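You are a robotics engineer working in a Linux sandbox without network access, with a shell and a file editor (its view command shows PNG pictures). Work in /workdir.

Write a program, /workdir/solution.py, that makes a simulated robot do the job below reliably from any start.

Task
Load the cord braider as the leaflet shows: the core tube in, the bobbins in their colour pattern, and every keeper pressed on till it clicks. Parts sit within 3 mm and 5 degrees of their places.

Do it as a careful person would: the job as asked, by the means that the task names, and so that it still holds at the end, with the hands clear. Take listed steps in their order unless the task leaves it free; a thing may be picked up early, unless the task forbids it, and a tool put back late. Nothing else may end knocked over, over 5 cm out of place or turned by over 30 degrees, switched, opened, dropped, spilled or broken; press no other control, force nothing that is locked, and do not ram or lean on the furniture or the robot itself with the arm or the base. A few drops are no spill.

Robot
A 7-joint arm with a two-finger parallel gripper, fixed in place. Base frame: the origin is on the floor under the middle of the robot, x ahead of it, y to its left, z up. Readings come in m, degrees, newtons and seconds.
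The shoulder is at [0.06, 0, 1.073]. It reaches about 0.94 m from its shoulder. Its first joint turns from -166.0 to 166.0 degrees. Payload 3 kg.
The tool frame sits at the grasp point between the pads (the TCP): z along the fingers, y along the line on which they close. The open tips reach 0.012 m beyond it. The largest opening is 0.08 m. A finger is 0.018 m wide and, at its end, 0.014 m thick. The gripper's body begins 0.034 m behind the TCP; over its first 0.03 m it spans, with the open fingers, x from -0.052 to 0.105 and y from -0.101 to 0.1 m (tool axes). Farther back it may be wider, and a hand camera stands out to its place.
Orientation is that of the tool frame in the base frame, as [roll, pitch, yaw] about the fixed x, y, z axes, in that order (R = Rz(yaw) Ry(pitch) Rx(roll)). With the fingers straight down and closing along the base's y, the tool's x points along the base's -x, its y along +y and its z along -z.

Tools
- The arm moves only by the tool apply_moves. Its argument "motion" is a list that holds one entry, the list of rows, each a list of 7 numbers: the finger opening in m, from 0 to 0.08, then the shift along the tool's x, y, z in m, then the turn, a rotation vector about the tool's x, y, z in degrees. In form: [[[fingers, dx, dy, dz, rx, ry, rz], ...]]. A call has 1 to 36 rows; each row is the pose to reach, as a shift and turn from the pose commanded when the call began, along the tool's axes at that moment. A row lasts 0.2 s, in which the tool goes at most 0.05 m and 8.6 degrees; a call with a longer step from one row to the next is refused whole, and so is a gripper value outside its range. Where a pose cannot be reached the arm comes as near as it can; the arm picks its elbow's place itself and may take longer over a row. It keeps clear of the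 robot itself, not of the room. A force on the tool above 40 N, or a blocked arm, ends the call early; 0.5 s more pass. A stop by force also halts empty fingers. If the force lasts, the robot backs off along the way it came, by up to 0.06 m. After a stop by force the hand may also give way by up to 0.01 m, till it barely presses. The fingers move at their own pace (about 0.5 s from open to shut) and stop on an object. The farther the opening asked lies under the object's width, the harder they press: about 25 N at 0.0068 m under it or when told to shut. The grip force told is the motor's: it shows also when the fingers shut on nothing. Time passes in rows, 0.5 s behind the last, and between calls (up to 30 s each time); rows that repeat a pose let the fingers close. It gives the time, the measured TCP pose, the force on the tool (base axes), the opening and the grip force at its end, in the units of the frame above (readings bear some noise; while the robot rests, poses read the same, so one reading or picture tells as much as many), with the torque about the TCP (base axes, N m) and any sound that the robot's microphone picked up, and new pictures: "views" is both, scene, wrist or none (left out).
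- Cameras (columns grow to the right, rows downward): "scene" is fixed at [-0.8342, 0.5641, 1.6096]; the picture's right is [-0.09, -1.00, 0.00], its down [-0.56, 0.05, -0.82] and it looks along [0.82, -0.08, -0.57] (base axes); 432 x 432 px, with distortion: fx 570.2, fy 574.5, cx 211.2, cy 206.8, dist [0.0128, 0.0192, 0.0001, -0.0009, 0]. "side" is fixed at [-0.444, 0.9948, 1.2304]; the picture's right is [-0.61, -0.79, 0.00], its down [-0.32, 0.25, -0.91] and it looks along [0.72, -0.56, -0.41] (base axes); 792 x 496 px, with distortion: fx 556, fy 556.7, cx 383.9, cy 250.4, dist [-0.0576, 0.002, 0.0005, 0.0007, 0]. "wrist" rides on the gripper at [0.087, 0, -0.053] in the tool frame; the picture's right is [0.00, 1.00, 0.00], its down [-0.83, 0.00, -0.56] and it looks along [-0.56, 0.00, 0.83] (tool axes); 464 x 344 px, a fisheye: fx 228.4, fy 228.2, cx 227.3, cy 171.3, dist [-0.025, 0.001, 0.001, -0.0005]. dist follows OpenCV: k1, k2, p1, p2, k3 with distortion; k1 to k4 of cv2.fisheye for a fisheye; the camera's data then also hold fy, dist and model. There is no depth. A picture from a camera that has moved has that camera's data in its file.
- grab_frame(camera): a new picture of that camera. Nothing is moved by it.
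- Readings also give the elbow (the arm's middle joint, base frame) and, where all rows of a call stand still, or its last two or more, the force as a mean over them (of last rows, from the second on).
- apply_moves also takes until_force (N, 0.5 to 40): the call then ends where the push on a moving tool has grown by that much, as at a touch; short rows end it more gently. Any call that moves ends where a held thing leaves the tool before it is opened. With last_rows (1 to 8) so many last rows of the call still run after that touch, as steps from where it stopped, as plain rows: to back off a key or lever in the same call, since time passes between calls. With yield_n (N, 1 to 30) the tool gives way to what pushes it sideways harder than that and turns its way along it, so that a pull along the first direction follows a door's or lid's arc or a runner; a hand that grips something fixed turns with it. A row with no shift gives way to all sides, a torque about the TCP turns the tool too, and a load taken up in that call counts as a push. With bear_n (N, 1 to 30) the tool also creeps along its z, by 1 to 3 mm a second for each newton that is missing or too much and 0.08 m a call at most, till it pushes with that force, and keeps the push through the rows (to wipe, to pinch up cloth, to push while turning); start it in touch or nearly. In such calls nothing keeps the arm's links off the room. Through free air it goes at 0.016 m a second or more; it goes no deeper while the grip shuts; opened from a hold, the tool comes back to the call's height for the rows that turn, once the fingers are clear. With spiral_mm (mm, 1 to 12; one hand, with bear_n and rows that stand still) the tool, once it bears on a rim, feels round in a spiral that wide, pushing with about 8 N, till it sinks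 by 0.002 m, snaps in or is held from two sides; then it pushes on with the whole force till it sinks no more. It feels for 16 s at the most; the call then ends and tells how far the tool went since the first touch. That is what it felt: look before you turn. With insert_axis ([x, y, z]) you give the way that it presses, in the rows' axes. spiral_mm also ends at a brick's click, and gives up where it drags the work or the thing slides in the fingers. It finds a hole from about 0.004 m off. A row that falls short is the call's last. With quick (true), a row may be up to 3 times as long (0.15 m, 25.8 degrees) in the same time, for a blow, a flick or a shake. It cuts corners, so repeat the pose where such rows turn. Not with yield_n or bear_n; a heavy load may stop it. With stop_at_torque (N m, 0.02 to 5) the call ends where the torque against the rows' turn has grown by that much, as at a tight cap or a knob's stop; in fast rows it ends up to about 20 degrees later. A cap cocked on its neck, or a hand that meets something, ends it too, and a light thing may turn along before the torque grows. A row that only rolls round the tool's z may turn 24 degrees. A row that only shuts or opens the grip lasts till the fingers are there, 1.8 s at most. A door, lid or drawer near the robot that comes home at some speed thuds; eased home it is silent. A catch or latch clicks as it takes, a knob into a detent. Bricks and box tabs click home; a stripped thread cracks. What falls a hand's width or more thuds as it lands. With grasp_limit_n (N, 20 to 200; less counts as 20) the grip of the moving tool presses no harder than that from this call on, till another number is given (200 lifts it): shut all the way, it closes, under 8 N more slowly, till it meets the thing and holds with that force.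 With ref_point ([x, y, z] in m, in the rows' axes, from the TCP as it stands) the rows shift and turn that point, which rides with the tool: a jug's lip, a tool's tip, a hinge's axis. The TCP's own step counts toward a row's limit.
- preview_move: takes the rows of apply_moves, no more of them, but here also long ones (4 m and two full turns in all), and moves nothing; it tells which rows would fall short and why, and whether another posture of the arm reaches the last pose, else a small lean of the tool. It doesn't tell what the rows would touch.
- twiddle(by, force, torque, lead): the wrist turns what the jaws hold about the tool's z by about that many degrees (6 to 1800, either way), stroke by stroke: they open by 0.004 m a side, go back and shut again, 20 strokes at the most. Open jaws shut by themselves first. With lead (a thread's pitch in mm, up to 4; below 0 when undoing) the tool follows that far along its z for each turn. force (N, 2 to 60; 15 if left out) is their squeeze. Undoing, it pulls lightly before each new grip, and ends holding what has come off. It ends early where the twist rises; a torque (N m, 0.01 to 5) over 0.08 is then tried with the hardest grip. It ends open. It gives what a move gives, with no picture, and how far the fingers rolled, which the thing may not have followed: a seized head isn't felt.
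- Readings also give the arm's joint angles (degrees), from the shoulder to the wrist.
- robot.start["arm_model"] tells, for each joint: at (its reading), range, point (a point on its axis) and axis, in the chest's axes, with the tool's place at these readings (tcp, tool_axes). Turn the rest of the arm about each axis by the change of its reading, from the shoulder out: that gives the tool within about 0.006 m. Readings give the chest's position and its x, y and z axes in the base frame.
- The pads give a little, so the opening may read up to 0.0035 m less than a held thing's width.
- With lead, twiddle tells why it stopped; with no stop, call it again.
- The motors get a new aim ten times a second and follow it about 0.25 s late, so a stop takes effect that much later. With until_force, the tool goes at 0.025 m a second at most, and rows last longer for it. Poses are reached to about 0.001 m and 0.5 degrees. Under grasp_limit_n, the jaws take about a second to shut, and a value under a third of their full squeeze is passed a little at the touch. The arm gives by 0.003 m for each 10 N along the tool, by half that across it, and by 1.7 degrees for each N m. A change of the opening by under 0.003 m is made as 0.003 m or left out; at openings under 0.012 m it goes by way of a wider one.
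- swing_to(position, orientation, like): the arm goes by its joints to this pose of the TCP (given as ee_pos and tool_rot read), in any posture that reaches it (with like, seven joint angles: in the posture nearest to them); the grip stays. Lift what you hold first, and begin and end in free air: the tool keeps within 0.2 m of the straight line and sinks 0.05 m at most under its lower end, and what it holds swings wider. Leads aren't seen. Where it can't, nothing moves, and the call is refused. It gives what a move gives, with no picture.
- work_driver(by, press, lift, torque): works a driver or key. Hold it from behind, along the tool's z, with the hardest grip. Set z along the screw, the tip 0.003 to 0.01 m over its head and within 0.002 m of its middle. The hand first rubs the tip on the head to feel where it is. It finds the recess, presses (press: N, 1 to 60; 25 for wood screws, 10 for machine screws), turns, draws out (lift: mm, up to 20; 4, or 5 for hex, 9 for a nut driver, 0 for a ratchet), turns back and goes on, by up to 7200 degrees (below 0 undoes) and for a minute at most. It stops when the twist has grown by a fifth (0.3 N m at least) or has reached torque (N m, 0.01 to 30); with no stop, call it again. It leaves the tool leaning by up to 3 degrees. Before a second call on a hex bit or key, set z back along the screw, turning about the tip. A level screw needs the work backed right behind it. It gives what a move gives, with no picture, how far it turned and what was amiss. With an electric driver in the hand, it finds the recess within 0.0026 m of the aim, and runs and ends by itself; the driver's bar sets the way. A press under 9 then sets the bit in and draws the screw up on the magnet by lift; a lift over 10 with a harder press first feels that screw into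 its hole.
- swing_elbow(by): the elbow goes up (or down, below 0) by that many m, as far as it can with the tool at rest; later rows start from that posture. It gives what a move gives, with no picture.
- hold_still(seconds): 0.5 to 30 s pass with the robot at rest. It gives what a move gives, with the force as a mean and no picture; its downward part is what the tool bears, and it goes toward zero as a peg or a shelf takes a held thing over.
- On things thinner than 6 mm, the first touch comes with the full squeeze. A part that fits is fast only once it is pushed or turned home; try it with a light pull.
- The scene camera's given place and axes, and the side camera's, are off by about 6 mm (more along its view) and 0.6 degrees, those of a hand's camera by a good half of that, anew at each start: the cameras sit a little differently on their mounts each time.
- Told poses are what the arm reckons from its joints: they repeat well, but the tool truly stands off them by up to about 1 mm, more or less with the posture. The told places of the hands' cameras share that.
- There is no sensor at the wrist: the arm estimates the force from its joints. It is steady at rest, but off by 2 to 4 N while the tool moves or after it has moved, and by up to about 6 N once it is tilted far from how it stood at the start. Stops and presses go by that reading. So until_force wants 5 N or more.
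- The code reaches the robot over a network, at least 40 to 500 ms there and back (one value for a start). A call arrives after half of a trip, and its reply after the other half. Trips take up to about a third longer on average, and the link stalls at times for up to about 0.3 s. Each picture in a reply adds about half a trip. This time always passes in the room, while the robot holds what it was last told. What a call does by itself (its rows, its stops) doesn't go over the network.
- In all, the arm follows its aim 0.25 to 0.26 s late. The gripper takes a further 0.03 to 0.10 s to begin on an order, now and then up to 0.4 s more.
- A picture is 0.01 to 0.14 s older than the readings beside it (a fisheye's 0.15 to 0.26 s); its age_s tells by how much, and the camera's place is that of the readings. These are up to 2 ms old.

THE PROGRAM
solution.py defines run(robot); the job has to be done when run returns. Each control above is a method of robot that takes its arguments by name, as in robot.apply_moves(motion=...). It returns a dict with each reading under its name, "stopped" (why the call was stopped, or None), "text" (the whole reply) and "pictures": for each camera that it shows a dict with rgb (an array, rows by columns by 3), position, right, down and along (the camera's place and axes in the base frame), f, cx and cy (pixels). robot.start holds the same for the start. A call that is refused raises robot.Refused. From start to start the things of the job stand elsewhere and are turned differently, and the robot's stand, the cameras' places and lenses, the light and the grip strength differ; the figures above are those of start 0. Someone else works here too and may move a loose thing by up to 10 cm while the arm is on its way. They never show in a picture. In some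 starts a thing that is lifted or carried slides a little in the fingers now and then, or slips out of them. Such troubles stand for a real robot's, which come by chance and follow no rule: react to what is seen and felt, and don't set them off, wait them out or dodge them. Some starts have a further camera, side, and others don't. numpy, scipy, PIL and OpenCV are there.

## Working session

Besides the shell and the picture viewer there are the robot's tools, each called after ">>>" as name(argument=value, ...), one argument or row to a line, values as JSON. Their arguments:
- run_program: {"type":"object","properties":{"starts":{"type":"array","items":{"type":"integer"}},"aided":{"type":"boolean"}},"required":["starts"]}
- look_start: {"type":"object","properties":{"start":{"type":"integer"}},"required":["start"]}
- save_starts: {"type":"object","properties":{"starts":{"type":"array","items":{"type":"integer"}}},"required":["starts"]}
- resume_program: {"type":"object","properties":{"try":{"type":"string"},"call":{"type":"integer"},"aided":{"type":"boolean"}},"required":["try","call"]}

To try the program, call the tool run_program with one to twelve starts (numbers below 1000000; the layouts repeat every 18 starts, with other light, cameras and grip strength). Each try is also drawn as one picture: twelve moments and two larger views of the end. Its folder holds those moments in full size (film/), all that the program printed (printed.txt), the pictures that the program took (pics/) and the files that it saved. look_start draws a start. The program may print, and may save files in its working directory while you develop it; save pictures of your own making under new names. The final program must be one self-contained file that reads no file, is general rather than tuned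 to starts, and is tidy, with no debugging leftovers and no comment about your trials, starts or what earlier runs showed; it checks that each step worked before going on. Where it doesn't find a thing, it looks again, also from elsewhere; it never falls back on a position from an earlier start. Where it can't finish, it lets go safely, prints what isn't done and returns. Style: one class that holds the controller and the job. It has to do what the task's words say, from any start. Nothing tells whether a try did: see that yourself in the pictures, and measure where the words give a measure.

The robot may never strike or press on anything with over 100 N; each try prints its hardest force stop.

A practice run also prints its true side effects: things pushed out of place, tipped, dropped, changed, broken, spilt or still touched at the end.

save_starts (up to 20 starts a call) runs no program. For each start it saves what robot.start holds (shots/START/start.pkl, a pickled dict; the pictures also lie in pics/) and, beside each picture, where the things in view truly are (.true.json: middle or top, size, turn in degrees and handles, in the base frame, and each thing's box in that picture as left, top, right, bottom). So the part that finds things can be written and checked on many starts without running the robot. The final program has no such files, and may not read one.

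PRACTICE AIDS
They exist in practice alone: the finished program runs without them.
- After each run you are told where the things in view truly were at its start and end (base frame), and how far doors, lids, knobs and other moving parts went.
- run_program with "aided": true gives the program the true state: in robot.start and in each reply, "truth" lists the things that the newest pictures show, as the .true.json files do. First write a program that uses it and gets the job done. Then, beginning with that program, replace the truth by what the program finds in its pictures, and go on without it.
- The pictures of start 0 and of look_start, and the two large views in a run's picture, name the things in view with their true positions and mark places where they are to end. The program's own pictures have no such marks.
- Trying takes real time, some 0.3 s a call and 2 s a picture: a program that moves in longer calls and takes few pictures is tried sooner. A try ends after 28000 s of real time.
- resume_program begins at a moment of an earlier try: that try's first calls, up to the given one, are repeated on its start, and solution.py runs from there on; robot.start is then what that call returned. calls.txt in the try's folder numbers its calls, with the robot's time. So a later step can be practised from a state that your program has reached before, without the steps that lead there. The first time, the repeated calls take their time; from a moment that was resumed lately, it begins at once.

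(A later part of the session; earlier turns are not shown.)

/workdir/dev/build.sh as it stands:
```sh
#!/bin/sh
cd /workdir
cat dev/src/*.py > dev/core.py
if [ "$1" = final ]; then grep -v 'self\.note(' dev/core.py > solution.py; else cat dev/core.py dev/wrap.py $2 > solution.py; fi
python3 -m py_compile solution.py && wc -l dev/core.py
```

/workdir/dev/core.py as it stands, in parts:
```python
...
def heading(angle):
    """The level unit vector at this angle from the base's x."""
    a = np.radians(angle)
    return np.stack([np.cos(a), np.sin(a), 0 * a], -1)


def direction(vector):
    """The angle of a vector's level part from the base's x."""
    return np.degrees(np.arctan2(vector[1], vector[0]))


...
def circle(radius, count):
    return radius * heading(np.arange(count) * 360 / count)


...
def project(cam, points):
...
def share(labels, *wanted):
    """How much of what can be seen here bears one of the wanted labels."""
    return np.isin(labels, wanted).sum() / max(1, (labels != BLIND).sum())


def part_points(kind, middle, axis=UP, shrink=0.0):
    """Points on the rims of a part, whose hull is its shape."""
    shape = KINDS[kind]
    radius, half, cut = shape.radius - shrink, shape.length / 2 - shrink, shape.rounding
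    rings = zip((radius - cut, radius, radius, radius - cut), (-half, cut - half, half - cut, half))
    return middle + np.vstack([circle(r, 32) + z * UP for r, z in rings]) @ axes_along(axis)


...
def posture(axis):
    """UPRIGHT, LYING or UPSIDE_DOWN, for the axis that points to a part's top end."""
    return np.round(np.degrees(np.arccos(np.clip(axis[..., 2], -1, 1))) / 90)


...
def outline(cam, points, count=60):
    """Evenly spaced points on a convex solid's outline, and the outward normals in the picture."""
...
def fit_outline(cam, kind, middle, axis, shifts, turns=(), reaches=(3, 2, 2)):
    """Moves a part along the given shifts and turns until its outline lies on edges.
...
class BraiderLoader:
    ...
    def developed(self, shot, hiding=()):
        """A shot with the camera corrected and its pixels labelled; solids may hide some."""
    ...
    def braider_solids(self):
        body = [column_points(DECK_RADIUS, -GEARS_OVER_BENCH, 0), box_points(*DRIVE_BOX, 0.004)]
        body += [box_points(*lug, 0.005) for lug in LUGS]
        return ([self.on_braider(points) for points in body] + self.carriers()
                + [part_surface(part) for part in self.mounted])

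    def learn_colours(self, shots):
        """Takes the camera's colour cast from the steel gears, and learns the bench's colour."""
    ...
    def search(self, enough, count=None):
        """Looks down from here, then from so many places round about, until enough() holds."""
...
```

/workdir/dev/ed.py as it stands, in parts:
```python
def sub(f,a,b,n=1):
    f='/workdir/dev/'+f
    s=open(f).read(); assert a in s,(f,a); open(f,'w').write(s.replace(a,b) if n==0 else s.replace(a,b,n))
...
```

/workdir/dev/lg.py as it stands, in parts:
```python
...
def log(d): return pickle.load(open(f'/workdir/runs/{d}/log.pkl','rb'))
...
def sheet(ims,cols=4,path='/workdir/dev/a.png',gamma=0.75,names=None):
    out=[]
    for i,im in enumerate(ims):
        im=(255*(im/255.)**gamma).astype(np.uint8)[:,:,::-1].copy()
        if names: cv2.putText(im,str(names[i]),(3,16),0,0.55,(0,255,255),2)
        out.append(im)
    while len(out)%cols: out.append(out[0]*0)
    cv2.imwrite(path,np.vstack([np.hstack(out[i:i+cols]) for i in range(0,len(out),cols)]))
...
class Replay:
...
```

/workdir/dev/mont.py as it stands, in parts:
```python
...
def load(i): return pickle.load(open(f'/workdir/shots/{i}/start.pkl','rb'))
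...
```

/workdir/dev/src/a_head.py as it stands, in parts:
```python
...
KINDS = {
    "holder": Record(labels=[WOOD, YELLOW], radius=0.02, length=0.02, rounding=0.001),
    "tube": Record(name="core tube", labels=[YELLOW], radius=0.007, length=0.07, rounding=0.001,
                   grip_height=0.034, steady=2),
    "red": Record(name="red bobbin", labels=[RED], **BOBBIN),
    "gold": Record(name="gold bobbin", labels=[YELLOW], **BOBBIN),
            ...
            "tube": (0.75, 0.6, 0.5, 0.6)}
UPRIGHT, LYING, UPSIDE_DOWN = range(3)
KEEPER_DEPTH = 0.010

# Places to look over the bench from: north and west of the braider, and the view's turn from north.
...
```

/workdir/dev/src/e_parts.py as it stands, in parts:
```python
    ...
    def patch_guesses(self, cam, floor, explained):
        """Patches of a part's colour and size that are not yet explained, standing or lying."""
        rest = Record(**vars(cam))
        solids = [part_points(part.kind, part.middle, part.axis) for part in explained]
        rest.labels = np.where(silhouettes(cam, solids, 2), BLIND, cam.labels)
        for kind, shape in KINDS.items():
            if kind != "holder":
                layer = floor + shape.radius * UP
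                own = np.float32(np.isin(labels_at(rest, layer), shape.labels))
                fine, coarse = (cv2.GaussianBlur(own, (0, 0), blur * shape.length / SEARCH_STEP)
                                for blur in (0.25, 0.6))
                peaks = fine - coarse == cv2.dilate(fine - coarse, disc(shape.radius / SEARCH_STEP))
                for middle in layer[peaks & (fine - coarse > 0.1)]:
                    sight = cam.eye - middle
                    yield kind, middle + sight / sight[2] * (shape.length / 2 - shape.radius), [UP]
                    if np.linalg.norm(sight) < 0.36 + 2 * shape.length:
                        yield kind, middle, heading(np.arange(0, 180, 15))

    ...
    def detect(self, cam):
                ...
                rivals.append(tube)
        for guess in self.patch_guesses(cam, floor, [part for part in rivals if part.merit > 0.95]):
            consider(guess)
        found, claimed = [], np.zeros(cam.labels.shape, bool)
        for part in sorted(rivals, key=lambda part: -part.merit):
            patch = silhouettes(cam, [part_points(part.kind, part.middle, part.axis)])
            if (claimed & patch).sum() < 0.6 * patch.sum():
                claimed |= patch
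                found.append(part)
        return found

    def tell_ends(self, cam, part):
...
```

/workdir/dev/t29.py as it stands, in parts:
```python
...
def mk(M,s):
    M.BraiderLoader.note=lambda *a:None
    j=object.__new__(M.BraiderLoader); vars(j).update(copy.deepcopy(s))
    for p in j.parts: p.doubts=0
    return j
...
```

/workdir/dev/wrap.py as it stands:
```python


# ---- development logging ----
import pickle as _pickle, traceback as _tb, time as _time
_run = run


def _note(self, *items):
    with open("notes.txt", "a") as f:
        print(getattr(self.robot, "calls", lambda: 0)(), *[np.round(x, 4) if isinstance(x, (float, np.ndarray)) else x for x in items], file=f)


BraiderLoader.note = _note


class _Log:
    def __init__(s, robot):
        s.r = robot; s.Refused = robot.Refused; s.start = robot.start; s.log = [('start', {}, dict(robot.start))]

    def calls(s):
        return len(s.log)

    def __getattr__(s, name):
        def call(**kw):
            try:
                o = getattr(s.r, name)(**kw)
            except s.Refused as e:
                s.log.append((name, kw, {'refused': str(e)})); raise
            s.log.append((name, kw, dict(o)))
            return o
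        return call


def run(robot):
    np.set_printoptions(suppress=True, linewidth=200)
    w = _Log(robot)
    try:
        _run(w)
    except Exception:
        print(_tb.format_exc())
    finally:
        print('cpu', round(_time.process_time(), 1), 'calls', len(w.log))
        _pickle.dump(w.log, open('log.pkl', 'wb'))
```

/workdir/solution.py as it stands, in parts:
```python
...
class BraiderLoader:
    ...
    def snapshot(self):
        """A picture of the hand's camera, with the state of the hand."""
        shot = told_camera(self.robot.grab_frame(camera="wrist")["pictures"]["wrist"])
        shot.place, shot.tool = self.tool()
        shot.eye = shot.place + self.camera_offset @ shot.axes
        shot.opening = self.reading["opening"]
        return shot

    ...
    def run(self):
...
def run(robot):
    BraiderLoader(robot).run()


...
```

```bash
cd /workdir/dev && cat tdet.py | head -50; cat > t32.py <<'E'
# replays a run, keeping (job state, shot) before each observe
from lg import *
import importlib.util, sys, copy
for d in sys.argv[1:]:
    spec=importlib.util.spec_from_file_location('old',f'/workdir/runs/{d}/solution.py'); old=importlib.util.module_from_spec(spec); spec.loader.exec_module(old)
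    B=old.BraiderLoader; B.note=lambda *a:None; ob=B.observe; out=[]
    def observe(s,shot=None):
        shot=shot or s.snapshot()
        st={k:v for k,v in vars(s).items() if k!='robot'}; st['reading']={k:v for k,v in st['reading'].items() if k not in('pictures','truth')}
        out.append(dict(call=r.i-1,job=copy.deepcopy(st),shot=shot,truth=L[r.i-1][2].get('truth')))
        return ob(s,shot)
    B.observe=observe
    L=log(d); r=Replay(L); j=B(r)
    try: j.run()
    except Done as e: print(d,e)
    pickle.dump(out,open(f'obs_{d}.pkl','wb')); print(d,len(out),r.i,len(L))
E
export OMP_NUM_THREADS=1; (python3 t32.py 021_start63 021_start58 > o1.txt 2>&1 &); python3 t32.py 022_start69 022_start70; sleep 45; cat o1.txt
```

```text
from lg import *
import core as C, sys, time, collections
from multiprocessing import Pool
D=pickle.load(open(sys.argv[1] if len(sys.argv)>1 else 'data13.pkl','rb'))
def test(d):
    x=D[d]; j=job(x); j.floor_seen=j.floor_seen.copy(); j.learn_colours(x['shots'][1:11]); out=[]; st=collections.Counter(); holes=[]; seated={}
    t0=time.process_time()
    for s in x['shots']:
        for t in s.truth:
            c=np.array(t['centre']); k=KN[t['name']]
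            if np.linalg.norm((c-j.centre)[:2])<0.115 and c[2]<{'keeper':0.861,'tube':0.797}.get(k,0.825) and c[2]>0.78: seated[(k,*np.round(c[:2],2))]=C.Record(kind=k,middle=c,axis=C.UP)
        j.mounted=list(seated.values())
        if s.gripping: continue
        found=[]; det=j.detect
        j.detect=lambda cam:(found.extend(det(cam)),found)[1]
        cam=j.observe(s); del j.detect
        T=[t for t in s.truth if t['centre'][2]<0.78]
        for p in found:
            if p.kind=='holder': continue
            m=[t for t in T if KN[t['name']]==p.kind and np.linalg.norm((t['centre']-p.middle)[:2])<0.015]
            po=int(C.posture(p.axis))
            if not m:
                if p.kind=='keeper' and po==0 and p.support>0.8: st['unlisted']+=1
                else: out.append(f'{s.i} false {p.kind} po{po} {np.round(p.middle,3)} r{p.range:.2f} s{p.support:.2f}')
                continue
            t=m[0]; t['hit']=s.i; tp=round(t['tilt']/90); err=np.linalg.norm((t['centre']-p.middle)[:2])
            if p.kind!='keeper' and tp==2: tp=0
            if p.kind!='keeper' and po==2: po=0
            if hasattr(p,'hole'): holes.append((tp,po,round(float(p.hole),2)))
            if tp!=po: out.append(f'{s.i} posture {p.kind} {po} true {tp} r{p.range:.2f} s{p.support:.2f}')
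            elif tp==1: out.append(f'{s.i}   ok lying {p.kind} err {err*1e3:.1f} yaw {np.degrees(np.arctan2(p.axis[1],p.axis[0])):.0f} ({t["yaw"]}) r{p.range:.2f} s{p.support:.2f} {getattr(p,"hole","")}')
            else: st['ok']+=1
        for t in T:
            c=np.array(t['centre']); r=np.linalg.norm(c-cam.eye)
            if t.get('hit')!=s.i and (r<0.2 or t['tilt']>45 and r<0.45) and (C.labels_at(cam,C.part_points(KN[t['name']],c))!=C.BLIND).mean()>0.95: out.append(f'{s.i} missed {t["name"]} tilt {t["tilt"]} r{r:.2f}')
    h=[v for tp,po,v in holes if tp==0]
    return d,dict(st),round((time.process_time()-t0)/len(x['shots']),2),(min(h) if h else None),out
if __name__=='__main__':
    for d,st,t,h,out in Pool(2).map(test,list(D)):
        print(d,st,'s/pic',t,'min closed',h)
        for o in out: print('    ',o)
The braider is loaded.
022_start69 61 563 563
The braider is loaded.
022_start70 41 482 482
```

```bash
cd /workdir/dev && sleep 30; cat o1.txt; cat > t33.py <<'E'
from t29 import *
def obs(d): return pickle.load(open(f'obs_{d}.pkl','rb'))
def crop(cam,p,half=30,S=5,parts=()):
    c=C.project(cam,np.array(p,float)); im=cv2.getRectSubPix(cam.rgb,(2*half,2*half),tuple(map(float,c)))
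    im=cv2.resize((255*(im/255.)**0.6).astype(np.uint8),None,fx=S,fy=S,interpolation=cv2.INTER_CUBIC)
    for q,col in parts:
        rim=C.project(cam,C.outline(cam,C.part_points(q.kind,q.middle,q.axis))[0])
        for u in (rim-c+half)*S: cv2.circle(im,tuple(np.round(u).astype(int).tolist()),1,col,-1)
    return im
def fits(j,cam,p):
    up=C.fit_outline(cam,'keeper',np.array([*p[:2],j.bench+0.0084]),C.UP,0.01*np.eye(3)[:2])
    ly=max((C.fit_outline(cam,'keeper',np.array([*p[:2],j.bench+0.0103]),a,0.01*np.eye(3)[:2],[20*C.UP],(6,4,2,2)) for a in C.heading(np.arange(0,180,15))),key=lambda f:f.merit)
    return up,ly
if __name__=='__main__':
    O_=obs('022_start69'); ims=[]; names=[]
    for o in O_:
        if 398<o['call']<457:
            j=mk(C,o['job']); cam=j.observe(o['shot'])
            for p in ([0.707,0.006,0.75] if o['call']<440 else [0.654,-0.009,0.75],):
                up,ly=fits(j,cam,p); k=[q for q in j.parts if np.linalg.norm(q.middle-p)<0.012]
                print(o['call'],'range %.3f up %.2f ly %.2f'%(up.range,up.merit,ly.merit),np.round(ly.axis,2),[(np.round(q.axis,2),q.in_view,round(q.merit,2)) for q in k])
                ims.append(crop(cam,p,parts=[(up,(255,0,0)),(ly,(0,255,0))])); names.append(o['call'])
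    for a,b in zip(O_,O_[1:]):
        f=lambda o:[q for q in o['job']['parts'] if np.linalg.norm(q.middle-[0.1934,0.2184,0.7492])<0.01]
        if f(b) and not f(a):
            j=mk(C,a['job']); cam=j.observe(a['shot']); ims.append(crop(cam,f(b)[0].middle,parts=[(f(b)[0],(0,255,0))])); names.append(a['call']); q=f(b)[0]; print(a['call'],q.range,q.seen,q.support,q.merit,q.outside)
    sheet(ims,4,gamma=1,names=names)
E
python3 t33.py
```

```text
The braider is loaded.
021_start63 69 577 577
The braider is loaded.
021_start58 50 518 518
401 range 0.150 up 0.83 ly 0.92 [0.39 0.92 0.  ] [(array([0., 0., 1.]), True, np.float64(0.88))]
404 range 0.276 up 0.00 ly 0.00 [1. 0. 0.] [(array([0., 0., 1.]), False, np.float64(0.88))]
434 range 0.172 up 0.66 ly 0.92 [0.39 0.92 0.  ] [(array([0., 0., 1.]), True, np.float64(0.75))]
449 range 0.165 up 0.75 ly 0.90 [0.75 0.67 0.  ] [(array([0., 0., 1.]), True, np.float64(0.82))]
452 range 0.172 up 0.78 ly 0.90 [0.7  0.71 0.  ] [(array([0.7 , 0.71, 0.  ]), True, np.float64(0.9))]
455 range 0.193 up 0.48 ly 0.95 [0.72 0.69 0.  ] [(array([0.72, 0.69, 0.  ]), True, np.float64(0.95))]
24 0.39080761884869153 0.5666666666666667 0.6764705882352942 0.6046522835295014 [6 6 6 6 6 6 6 6 6 5 5 5 5 5 5 5 5 5 5 0 0 5 5 5 5 5 5 5 5 1 1 1 1 1 1 1 1 1 1 1 1 1 1 6 6 6 6 6 6 6 6 6 6 6 6 6 6 6 6 6]
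```

View /workdir/dev/a.png

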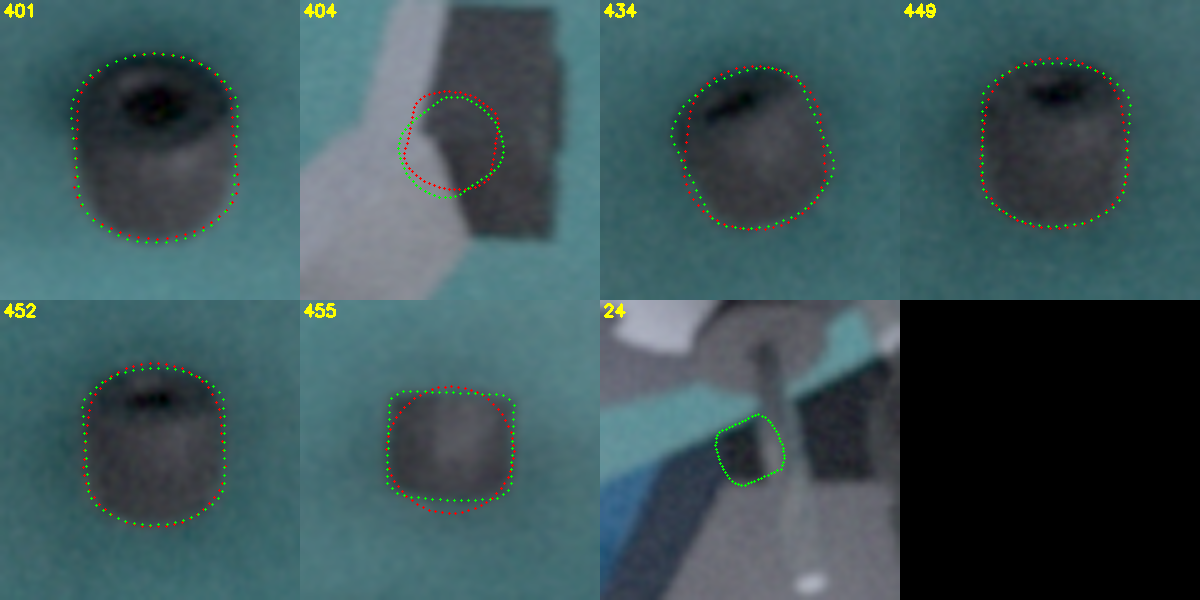

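```bash
cd /workdir/dev && cat > t34.py <<'E'
from t33 import *
O_=obs('022_start69')
for o in O_:
    if o['call'] in (401,434,449,452):
        p=np.array([0.707,0.006,0.75] if o['call']<440 else [0.654,-0.009,0.75])
        j=mk(C,o['job']); sg=j.sighting; bl=j.believable
        def believable(cam,part):
            r=bl(cam,part)
            if np.linalg.norm(part.middle-p)<0.02 and part.kind=='keeper': print('      fit',np.round(part.middle,4),np.round(part.axis,2),'merit %.2f seen %.2f sup %.2f in %.2f out %.2f'%(part.merit,part.seen,part.support,C.share(part.inside,C.GREY),C.share(part.outside,C.BENCH)),r)
            return r
        def sighting(cam,kind,middle,axes):
            if np.linalg.norm(middle-p)<0.02 and kind=='keeper': print('   guess',np.round(middle,4),len(axes))
            return sg(cam,kind,middle,axes)
        j.sighting=sighting; j.believable=believable; print(o['call']); cam=j.observe(o['shot'])
E
python3 t34.py
```

```text
401
   guess [0.7068 0.0099 0.7473] 1
      fit [0.7072 0.0084 0.7473] [0. 0. 1.] merit 0.83 seen 1.00 sup 0.97 in 1.00 out 1.00 True
   guess [0.705  0.0016 0.7473] 1
      fit [0.7054 0.0037 0.7473] [0. 0. 1.] merit 0.27 seen 1.00 sup 0.32 in 0.78 out 0.78 False
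   guess [ 0.7043 -0.0001  0.7492] 12
      fit [0.7061 0.0048 0.7492] [-0.78  0.63  0.  ] merit 0.47 seen 1.00 sup 0.60 in 1.00 out 0.90 False
      fit [0.7061 0.005  0.7492] [-0.79  0.61  0.  ] merit 0.48 seen 1.00 sup 0.63 in 1.00 out 0.90 True
      fit [0.7059 0.0053 0.7492] [-0.99  0.12  0.  ] merit 0.53 seen 1.00 sup 0.72 in 1.00 out 0.90 True
   guess [0.7101 0.0169 0.7473] 1
      fit [0.7093 0.0133 0.7473] [0. 0. 1.] merit 0.21 seen 1.00 sup 0.30 in 1.00 out 0.82 False
   guess [0.7093 0.0149 0.7492] 12
      fit [0.7087 0.0117 0.7492] [0.39 0.92 0.  ] merit 0.30 seen 1.00 sup 0.32 in 0.92 out 0.80 False
      fit [0.7077 0.0088 0.7492] [-0.78  0.63  0.  ] merit 0.41 seen 1.00 sup 0.48 in 1.00 out 0.88 False
      fit [0.7072 0.0086 0.7492] [-0.99  0.12  0.  ] merit 0.42 seen 1.00 sup 0.52 in 1.00 out 0.88 False
434
   guess [0.7072 0.0084 0.7473] 1
      fit [0.7071 0.0076 0.7473] [0. 0. 1.] merit 0.68 seen 1.00 sup 0.83 in 1.00 out 1.00 True
   guess [0.7069 0.0074 0.7473] 1
      fit [0.7071 0.0075 0.7473] [0. 0. 1.] merit 0.69 seen 1.00 sup 0.85 in 1.00 out 1.00 True
   guess [0.7077 0.0082 0.7473] 1
      fit [0.7072 0.0075 0.7473] [0. 0. 1.] merit 0.70 seen 1.00 sup 0.87 in 1.00 out 1.00 True
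   guess [0.7069 0.0074 0.7492] 12
      fit [0.7066 0.0066 0.7492] [0.04 1.   0.  ] merit 0.45 seen 1.00 sup 0.57 in 1.00 out 1.00 False
      fit [0.7065 0.0065 0.7492] [-0.97  0.25  0.  ] merit 0.65 seen 1.00 sup 0.82 in 1.00 out 1.00 True
      fit [0.7065 0.0064 0.7492] [-0.98  0.21  0.  ] merit 0.69 seen 1.00 sup 0.85 in 1.00 out 1.00 True
449
   guess [ 0.6527 -0.0078  0.7473] 1
      fit [ 0.6536 -0.0083  0.7473] [0. 0. 1.] merit 0.77 seen 1.00 sup 0.92 in 1.00 out 1.00 True
   guess [ 0.656  -0.0045  0.7473] 1
      fit [ 0.6537 -0.0082  0.7473] [0. 0. 1.] merit 0.68 seen 1.00 sup 0.87 in 1.00 out 1.00 True
   guess [ 0.6552 -0.0053  0.7492] 12
      fit [ 0.6539 -0.0086  0.7492] [-0.12  0.99  0.  ] merit 0.39 seen 1.00 sup 0.52 in 1.00 out 1.00 False
      fit [ 0.6536 -0.0083  0.7492] [ 1.   -0.01  0.  ] merit 0.40 seen 1.00 sup 0.53 in 1.00 out 0.98 False
      fit [ 0.6536 -0.008   0.7492] [-0.92  0.39  0.  ] merit 0.41 seen 1.00 sup 0.53 in 1.00 out 0.95 False
452
   guess [ 0.6536 -0.0083  0.7473] 1
      fit [ 0.654  -0.0081  0.7473] [0. 0. 1.] merit 0.79 seen 1.00 sup 0.95 in 1.00 out 1.00 True
   guess [ 0.6543 -0.0081  0.7473] 1
      fit [ 0.654  -0.0081  0.7473] [0. 0. 1.] merit 0.80 seen 1.00 sup 0.95 in 1.00 out 1.00 True
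   guess [ 0.6526 -0.0098  0.7473] 1
      fit [ 0.654  -0.0082  0.7473] [0. 0. 1.] merit 0.77 seen 1.00 sup 0.92 in 1.00 out 1.00 True
   guess [ 0.6518 -0.0106  0.7492] 12
      fit [ 0.6532 -0.0089  0.7492] [0.72 0.7  0.  ] merit 0.89 seen 1.00 sup 0.98 in 1.00 out 1.00 True
      fit [ 0.6532 -0.0089  0.7492] [0.7  0.71 0.  ] merit 0.90 seen 1.00 sup 1.00 in 1.00 out 1.00 True
      fit [ 0.6533 -0.0089  0.7492] [0.71 0.7  0.  ] merit 0.88 seen 1.00 sup 0.98 in 1.00 out 1.00 True
```

```bash
cd /workdir/dev && cat > t35.py <<'E'
from t33 import *
from multiprocessing import Pool
def one(d):
    out=[]
    for o in obs(d):
        if not o['truth'] or o['job']['held']: continue
        j=mk(C,o['job']); cam=j.developed(o['shot'],j.braider_solids())
        if o['call']<25: continue
        for t in o['truth']:
            c=np.array(t['centre'])
            if t['name']=='bobbin keeper' and c[2]<0.76 and np.linalg.norm(c-cam.eye)<0.33:
                up,ly=fits(j,cam,c)
                if up.seen>0.8: out.append((d,o['call'],t['tilt'],up.range,up.merit,ly.merit,(cam.eye-c)[2]/up.range,up.seen))
    return out
def two(d):
    x=D[d]; j=job(x); j.floor_seen=j.floor_seen.copy(); j.learn_colours(x['shots'][1:11]); out=[]
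    for s in x['shots'][11:]:
        if s.gripping: continue
        cam=j.developed(s,j.braider_solids())
        for t in s.truth:
            c=np.array(t['centre'])
            if t['name']=='bobbin keeper' and c[2]<0.76 and np.linalg.norm(c-cam.eye)<0.33:
                up,ly=fits(j,cam,c)
                if up.seen>0.8: out.append((d,s.i,t['tilt'],up.range,up.merit,ly.merit,(cam.eye-c)[2]/up.range,up.seen))
    return out
D=pickle.load(open('data13.pkl','rb'))
with Pool(2) as P: R=sum(P.map(one,['022_start69','022_start70','021_start63','021_start58'])+P.map(two,list(D)),[])
pickle.dump(R,open('posture.pkl','wb'))
for lo,hi in ((0,0.2),(0.2,0.26),(0.26,0.33)):
    v=np.array([r[4]-r[5] for r in R if lo<r[3]<=hi and abs(r[2]-90)>45]); u=np.array([r[4] for r in R if lo<r[3]<=hi and abs(r[2]-90)>45])
    print(lo,hi,len(v),'up-ly',np.round(np.percentile(v,[0,1,2,5,10,25,50]),2),'up',np.round(np.percentile(u,[0,1,5,25,50]),2))
for r in R:
    if abs(r[2]-90)<45: print(r[:3],np.round(r[3:],2),round(r[4]-r[5],2))
print('worst upright'); 
for r in sorted([r for r in R if abs(r[2]-90)>45 and r[3]<0.26],key=lambda r:r[4]-r[5])[:12]: print(r[:3],np.round(r[3:],2),round(r[4]-r[5],2))
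E
export OMP_NUM_THREADS=1; timeout 570 python3 t35.py
```

```text
0 0.2 204 up-ly [-0.    0.06  0.07  0.08  0.1   0.14  0.17] up [0.64 0.71 0.87 0.92 0.94]
0.2 0.26 153 up-ly [-0.02  0.01  0.01  0.02  0.02  0.03  0.05] up [0.75 0.88 0.93 0.96 0.97]
0.26 0.33 208 up-ly [-0.    0.    0.    0.01  0.01  0.03  0.05] up [0.38 0.86 0.92 0.96 0.97]
('022_start69', 401, 90) [0.15 0.83 0.92 0.68 1.  ] -0.09
('022_start69', 434, 90) [0.17 0.66 0.92 0.85 1.  ] -0.26
('022_start69', 449, 90) [0.16 0.75 0.9  0.85 1.  ] -0.15
('022_start69', 452, 90) [0.17 0.78 0.9  0.85 1.  ] -0.13
('022_start69', 455, 90) [0.19 0.48 0.95 0.98 1.  ] -0.47
('013_start21', 396, 90) [0.3  0.44 0.68 0.48 1.  ] -0.24
('013_start21', 465, 90) [0.18 0.43 0.82 0.81 1.  ] -0.39
('013_start21', 475, 90) [0.28 0.64 0.72 0.52 1.  ] -0.08
('013_start21', 486, 90) [0.17 0.66 0.78 0.84 1.  ] -0.12
('013_start21', 510, 90) [0.17 0.82 0.96 0.84 1.  ] -0.14
('013_start21', 550, 90) [0.17 0.79 0.96 0.84 1.  ] -0.16
('013_start21', 573, 90) [0.16 0.77 0.94 0.84 1.  ] -0.17
('013_start21', 580, 90) [0.17 0.42 0.96 0.84 1.  ] -0.54
('013_start21', 605, 90) [0.17 0.43 0.95 0.83 1.  ] -0.51
('013_start21', 609, 90) [0.17 0.42 0.97 0.84 1.  ] -0.56
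('013_start21', 631, 90) [0.17 0.42 0.93 0.83 1.  ] -0.51
('013_start21', 638, 90) [0.17 0.45 0.93 0.83 1.  ] -0.48
('013_start21', 663, 90) [0.17 0.42 0.94 0.83 1.  ] -0.52
('013_start21', 668, 90) [0.17 0.38 0.96 0.84 1.  ] -0.58
('013_start21', 693, 90) [0.17 0.45 0.95 0.83 1.  ] -0.5
('013_start21', 698, 90) [0.17 0.4  0.95 0.83 1.  ] -0.54
worst upright
('013_start12', 64, 0) [0.23 0.75 0.77 0.74 1.  ] -0.02
('013_start13', 228, 0) [0.19 0.64 0.64 0.74 1.  ] -0.0
('021_start58', 296, 0) [0.22 0.96 0.96 0.66 1.  ] 0.0
('013_start16', 469, 0) [0.22 0.97 0.96 0.65 1.  ] 0.01
('013_start14', 276, 0) [0.25 0.97 0.96 0.57 1.  ] 0.01
('013_start24', 129, 0) [0.26 0.95 0.93 0.72 0.85] 0.01
('013_start14', 312, 0) [0.22 0.96 0.95 0.63 1.  ] 0.01
('021_start58', 261, 0) [0.21 0.95 0.93 0.69 1.  ] 0.01
('021_start58', 96, 0) [0.23 0.95 0.94 0.72 1.  ] 0.02
('013_start21', 698, 0) [0.24 0.97 0.95 0.6  0.83] 0.02
('022_start70', 48, 0) [0.24 0.98 0.96 0.68 1.  ] 0.02
('013_start14', 312, 0) [0.21 0.96 0.95 0.67 1.  ] 0.02
```

```bash
cd /workdir/dev && python3 - <<'E'
from ed import *
sub('src/e_parts.py','''                found.append(part)
        return found
''','''                found.append(self.best_posture(cam, part))
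        return found

    def best_posture(self, cam, part):
        """Tries a near keeper that fits poorly on its side as well, lying in any direction."""
        if part.kind != "keeper" or part.merit > 0.95 or part.range > 0.26:
            return part
        middle = np.array([*part.middle[:2], self.bench + KINDS["keeper"].radius])
        fits = [self.sighting(cam, "keeper", middle, [axis]) for axis in heading(LYING_TURNS)]
        return max([part, *filter(None, fits)], key=lambda fit: fit.merit)
''')
sub('src/e_parts.py','heading(np.arange(0, 180, 15))','heading(LYING_TURNS)')
sub('src/a_head.py','''UPRIGHT, LYING, UPSIDE_DOWN = range(3)
''','''UPRIGHT, LYING, UPSIDE_DOWN = range(3)
LYING_TURNS = np.arange(0, 180, 15)
''')
E
sh build.sh dev; cat > t36.py <<'E'
from t33 import *
from multiprocessing import Pool
def classify(d,i,found,truth,alltruth):
    out=[]
    for p in found:
        if p.kind=='holder': continue
        m=[t for t in truth if KN[t['name']]==p.kind and np.linalg.norm((t['centre']-p.middle)[:2])<0.015]
        tp=round(m[0]['tilt']/90) if m else None
        out.append((d,i,p.kind,int(C.posture(p.axis)),tp,np.round(p.middle[:2],3),round(p.range,2),round(p.seen,2),round(C.share(p.outside,C.BENCH),2),round(p.support,2)))
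    return out
def spy(j,shot):
    found=[]; det=j.detect; j.detect=lambda cam:(found.extend(det(cam)),found)[1]; j.observe(shot); del j.detect; return found
def one(d):
    out=[]; O_=obs(d)
    for o in O_:
        j=mk(C,o['job']); T=o['truth'] if o['call']>24 else log0[d]
        out+=classify(d,o['call'],spy(j,o['shot']),(T or [])+log0[d],None)
    return out
def two(d):
    x=D[d]; j=job(x); j.floor_seen=j.floor_seen.copy(); j.learn_colours(x['shots'][1:11]); out=[]; seated={}
    for s in x['shots']:
        for t in s.truth:
            c=np.array(t['centre']); k=KN[t['name']]
            if np.linalg.norm((c-j.centre)[:2])<0.115 and c[2]<{'keeper':0.861,'tube':0.797}.get(k,0.825) and c[2]>0.78: seated[(k,*np.round(c[:2],2))]=C.Record(kind=k,middle=c,axis=C.UP)
        j.mounted=list(seated.values())
        if not s.gripping: out+=classify(d,s.i,spy(j,s),s.truth,None)
    return out
D=pickle.load(open('data13.pkl','rb')); RUNS=['022_start69','022_start70','021_start63','021_start58']
log0={d:log(d)[0][2]['truth'] for d in RUNS}
with Pool(2) as P: R=sum(P.map(one,RUNS)+P.map(two,list(D)),[])
pickle.dump(R,open('sight.pkl','wb'))
E
export OMP_NUM_THREADS=1; time timeout 570 python3 t36.py; cat > t37.py <<'E'
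import pickle,numpy as np
R=pickle.load(open('sight.pkl','rb')); print(len(R))
real=[r for r in R if r[4] is not None]
print('real: seen*bench',np.round(np.percentile([r[7]*r[8] for r in real],[0,.5,1,2,5,10]),2), 'close',np.round(np.percentile([r[7]*r[8] for r in real if r[6]<0.22],[0,.5,1,2,5,10]),2))
for r in R:
    if r[4] is None and not (r[2]=='keeper' and r[3]==0 and r[9]>0.8 and r[8]>0.85): print('false',*r,round(r[7]*r[8],2))
for r in real:
    if r[3]!=r[4] and (r[2]=='keeper' or 1 in(r[3],r[4])): print('posture',*r)
E
python3 t37.py
```

```text
1530 dev/core.py
4090
real: seen*bench [0.14 0.3  0.32 0.4  0.53 0.6 ] close [0.32 0.38 0.4  0.4  0.58 0.68]
false 022_start69 24 keeper 1 None [0.395 0.152] 0.38 1.0 1.0 0.98 1.0
false 022_start69 24 keeper 1 None [0.193 0.218] 0.39 0.57 0.41 0.68 0.23
false 022_start69 120 keeper 1 None [0.393 0.152] 0.35 1.0 1.0 1.0 1.0
false 021_start63 205 tube 1 None [-0.168  0.924] 0.47 1.0 0.97 0.62 0.97
false 021_start63 214 tube 1 None [-0.17   0.925] 0.43 1.0 0.93 0.67 0.93
false 021_start63 491 keeper 1 None [0.276 0.275] 0.37 0.62 0.54 0.68 0.33
false 021_start58 24 keeper 0 None [0.326 0.153] 0.37 0.65 0.45 0.72 0.29
false 021_start58 24 keeper 0 None [0.324 0.501] 0.37 0.63 0.79 0.66 0.5
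false 021_start58 24 gold 1 None [0.259 0.415] 0.39 0.62 0.46 0.7 0.29
false 021_start58 24 red 1 None [0.178 0.453] 0.46 0.68 0.43 0.63 0.29
false 013_start12 10 red 0 None [0.086 0.749] 0.48 0.57 0.6 0.85 0.34
false 013_start12 16 white 1 None [0.28  0.749] 0.46 0.68 0.73 0.63 0.5
false 013_start14 12 keeper 1 None [ 0.385 -0.404] 0.27 0.68 1.0 0.93 0.68
false 013_start14 24 keeper 1 None [ 0.385 -0.404] 0.36 0.58 1.0 0.97 0.58
false 013_start14 198 white 1 None [ 0.57  -0.501] 0.4 0.8 0.6 0.65 0.48
false 013_start17 276 keeper 1 None [0.592 0.815] 0.27 0.6 0.89 0.67 0.53
false 013_start21 87 red 1 None [0.733 0.434] 0.39 0.7 0.67 0.62 0.47
false 013_start24 24 keeper 1 None [0.762 0.05 ] 0.38 0.75 1.0 1.0 0.75
false 012_start2 154 keeper 1 None [0.171 0.314] 0.31 0.57 0.56 0.65 0.32
posture 022_start69 24 keeper 1 0 [0.53 0.26] 0.28 0.67 1.0 0.68
posture 022_start69 24 keeper 1 0 [0.53 0.26] 0.36 0.58 1.0 0.91
posture 022_start69 383 keeper 0 2 [0.599 0.067] 0.31 1.0 1.0 1.0
posture 022_start70 24 keeper 1 0 [0.529 0.089] 0.31 0.57 1.0 0.74
posture 022_start70 48 keeper 1 0 [ 0.624 -0.155] 0.17 0.57 1.0 0.68
posture 021_start58 24 keeper 1 0 [0.587 0.45 ] 0.35 0.58 0.89 0.8
posture 021_start58 24 gold 1 0 [0.272 0.409] 0.38 0.6 0.61 0.83
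posture 021_start58 30 keeper 1 0 [0.714 0.211] 0.21 0.57 1.0 0.79
posture 013_start12 10 gold 1 0 [0.071 0.67 ] 0.46 0.58 0.89 0.86
posture 013_start12 18 gold 1 0 [0.07  0.671] 0.52 0.68 0.93 0.95
posture 013_start12 20 gold 1 0 [0.074 0.668] 0.5 0.72 0.73 0.77
posture 013_start12 89 red 1 0 [0.161 0.689] 0.31 0.65 0.75 0.72
posture 013_start13 20 keeper 1 0 [0.412 0.262] 0.37 1.0 1.0 0.97
posture 013_start13 246 keeper 1 0 [0.411 0.263] 0.38 1.0 1.0 1.0
posture 013_start13 295 keeper 1 0 [0.299 0.294] 0.25 0.57 1.0 1.0
posture 013_start14 6 keeper 1 0 [ 0.292 -0.202] 0.3 0.68 1.0 0.88
posture 013_start16 102 keeper 1 0 [ 0.555 -0.097] 0.24 0.58 1.0 0.77
posture 013_start16 163 red 1 0 [0.519 0.6  ] 0.31 0.57 0.68 0.65
posture 013_start16 323 red 1 0 [0.738 0.576] 0.4 0.58 1.0 1.0
posture 013_start18 320 keeper 1 0 [0.689 0.302] 0.19 0.57 1.0 0.85
posture 013_start21 112 keeper 1 0 [0.84 0.03] 0.38 0.58 1.0 1.0
posture 013_start21 137 keeper 1 0 [0.842 0.029] 0.31 0.58 1.0 0.83
posture 013_start22 4 keeper 1 0 [0.587 0.451] 0.35 0.58 0.86 0.91
posture 013_start22 18 keeper 1 0 [0.587 0.45 ] 0.36 0.6 0.89 0.97
posture 013_start22 35 keeper 1 0 [0.713 0.212] 0.21 0.57 1.0 0.71
posture 013_start22 40 keeper 1 0 [0.588 0.45 ] 0.4 0.78 0.94 0.94
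posture 013_start23 64 red 1 0 [0.295 0.684] 0.44 0.57 0.8 1.0
posture 013_start23 144 red 1 0 [0.339 0.643] 0.3 0.57 0.65 0.71
posture 013_start23 219 keeper 1 0 [0.465 0.39 ] 0.27 0.57 1.0 0.88
posture 013_start24 107 keeper 1 0 [ 0.715 -0.251] 0.29 0.58 1.0 0.8
posture 012_start2 14 keeper 1 0 [0.561 0.444] 0.37 0.57 1.0 0.76
real	3m1.902s
user	5m34.447s
sys	0m2.363s
```

```bash
cd /workdir/dev && cat slips.py | head -30; cat > t38.py <<'E'
import glob,re,numpy as np
for d in sorted(glob.glob('../runs/0[12]*_start*')):
    try: N=open(d+'/notes.txt').read().split('\n')
    except: continue
    c=None; g=None
    for l in N:
        f=lambda l:np.array(re.search(r'\[([^\]]*)\]',l).group(1).split(),float)
        if ' calibrated ' in l: c=f(l)
        if re.match(r'\d+ grasp',l): g=f(l)
        if re.match(r'\d+ lost',l) and c is not None:
            p=f(l); print(d[8:],l.split()[0],l.split()[2],'from centre %.3f'%np.hypot(*(p-np.r_[c,0,0][:len(p)])[:2]),'carried %.3f'%np.hypot(*(p[:2]-g[:2])),'z %.3f'%p[2],re.search(r'row \d+',l) and re.search(r'row \d+',l).group(0))
E
python3 t38.py
```

```text
# every slip-out in the aided logs: where the hand was and where the part came to rest
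from lg import *
import sys,os,re
def one(d):
    try: L=log(d)
    except Exception as e: return
    m=re.search(r'calibrated \[([^\]]*)\] ([-\d.]+)',open(f'/workdir/runs/{d}/notes.txt').read()) if os.path.exists(f'/workdir/runs/{d}/notes.txt') else None
    if not m: return
    c=np.array(m.group(1).split(),float); n=np.radians(float(m.group(2))); A=np.array([[np.cos(n),np.sin(n),0],[-np.sin(n),np.cos(n),0],[0,0,1]])
    known=[]
    for i,(nm,k,o) in enumerate(L):
        if 'left the tool' in str(o.get('stopped')):
            tcp=np.array(o['ee_pos']); before=[(t['name'],np.array(t['centre'])) for _,_,p in L[:i] for t in p.get('truth') or []]
            end=None
            for _,_,p in L[i+1:i+14]:
                for t in (p.get('truth') or [])*('ee_pos' in p):
                    x=np.array(t['centre'])
                    if t['name'] in KN and not any(a==t['name'] and np.linalg.norm(b-x)<0.004 for a,b in before) and np.linalg.norm(x-p['ee_pos'])>0.05: end=end if end and end[3]>4 and np.linalg.norm(end[1]-x)>0.003 else (KN[t['name']],x,t['tilt'],(end[3]+1 if end else 0))
            print(d,i,'hand',(A@(tcp-c)).round(2),'->',end and (end[0],(A@(end[1]-c)).round(2).tolist(),end[2],'moved %.2f r %.2f'%(np.linalg.norm((end[1]-tcp)[:2]),np.hypot(end[1][0]-.06,end[1][1]))))
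for pat in sys.argv[1:]:
    for d in sorted(glob.glob(f'/workdir/runs/{pat}_start*')): one(os.path.basename(d))
014_start13 185 red from centre 0.295 carried 0.001 z 0.934 row 3
014_start13 424 keeper from centre 0.156 carried 0.243 z 0.910 row 10
014_start16 59 tube from centre 0.319 carried 0.187 z 0.892 row 8
014_start16 70 tube from centre 0.316 carried 0.001 z 0.862 row 3
014_start16 114 gold from centre 0.193 carried 0.028 z 0.939 row 5
014_start16 316 keeper from centre 0.148 carried 0.093 z 0.910 row 6
016_start14 147 red from centre 0.153 carried 0.018 z 0.938 row 5
016_start25 180 red from centre 0.276 carried 0.013 z 0.940 row 5
016_start29 98 gold from centre 0.221 carried 0.001 z 0.941 row 4
016_start29 189 white from centre 0.167 carried 0.001 z 0.839 row 3
016_start30 119 white from centre 0.239 carried 0.001 z 0.839 row 3
016_start30 240 red from centre 0.296 carried 0.000 z 0.839 row 3
016_start31 100 white from centre 0.191 carried 0.001 z 0.840 row 3
018_start36 149 red from centre 0.185 carried 0.001 z 0.934 row 3
018_start42 83 gold from centre 0.185 carried 0.090 z 0.940 row 7
019_start51 94 gold from centre 0.421 carried 0.001 z 0.938 row 4
019_start51 113 gold from centre 0.326 carried 0.001 z 0.840 row 3
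019_start52 371 keeper from centre 0.328 carried 0.001 z 0.838 row 4
021_start58 91 tube from centre 0.346 carried 0.001 z 0.863 row 3
021_start63 200 red from centre 0.433 carried 0.000 z 0.840 row 3
021_start63 240 red from centre 0.165 carried 0.005 z 0.917 row 3
022_start69 290 keeper from centre 0.120 carried 0.121 z 0.910 row 7
022_start69 381 keeper from centre 0.351 carried 0.000 z 0.840 row 4
022_start70 172 red from centre 0.442 carried 0.001 z 0.841 row 3
```

```bash
cd /workdir && sh dev/build.sh dev && awk 'length>100 && !/self\.note\(/' dev/core.py
```

```text
1530 dev/core.py
```

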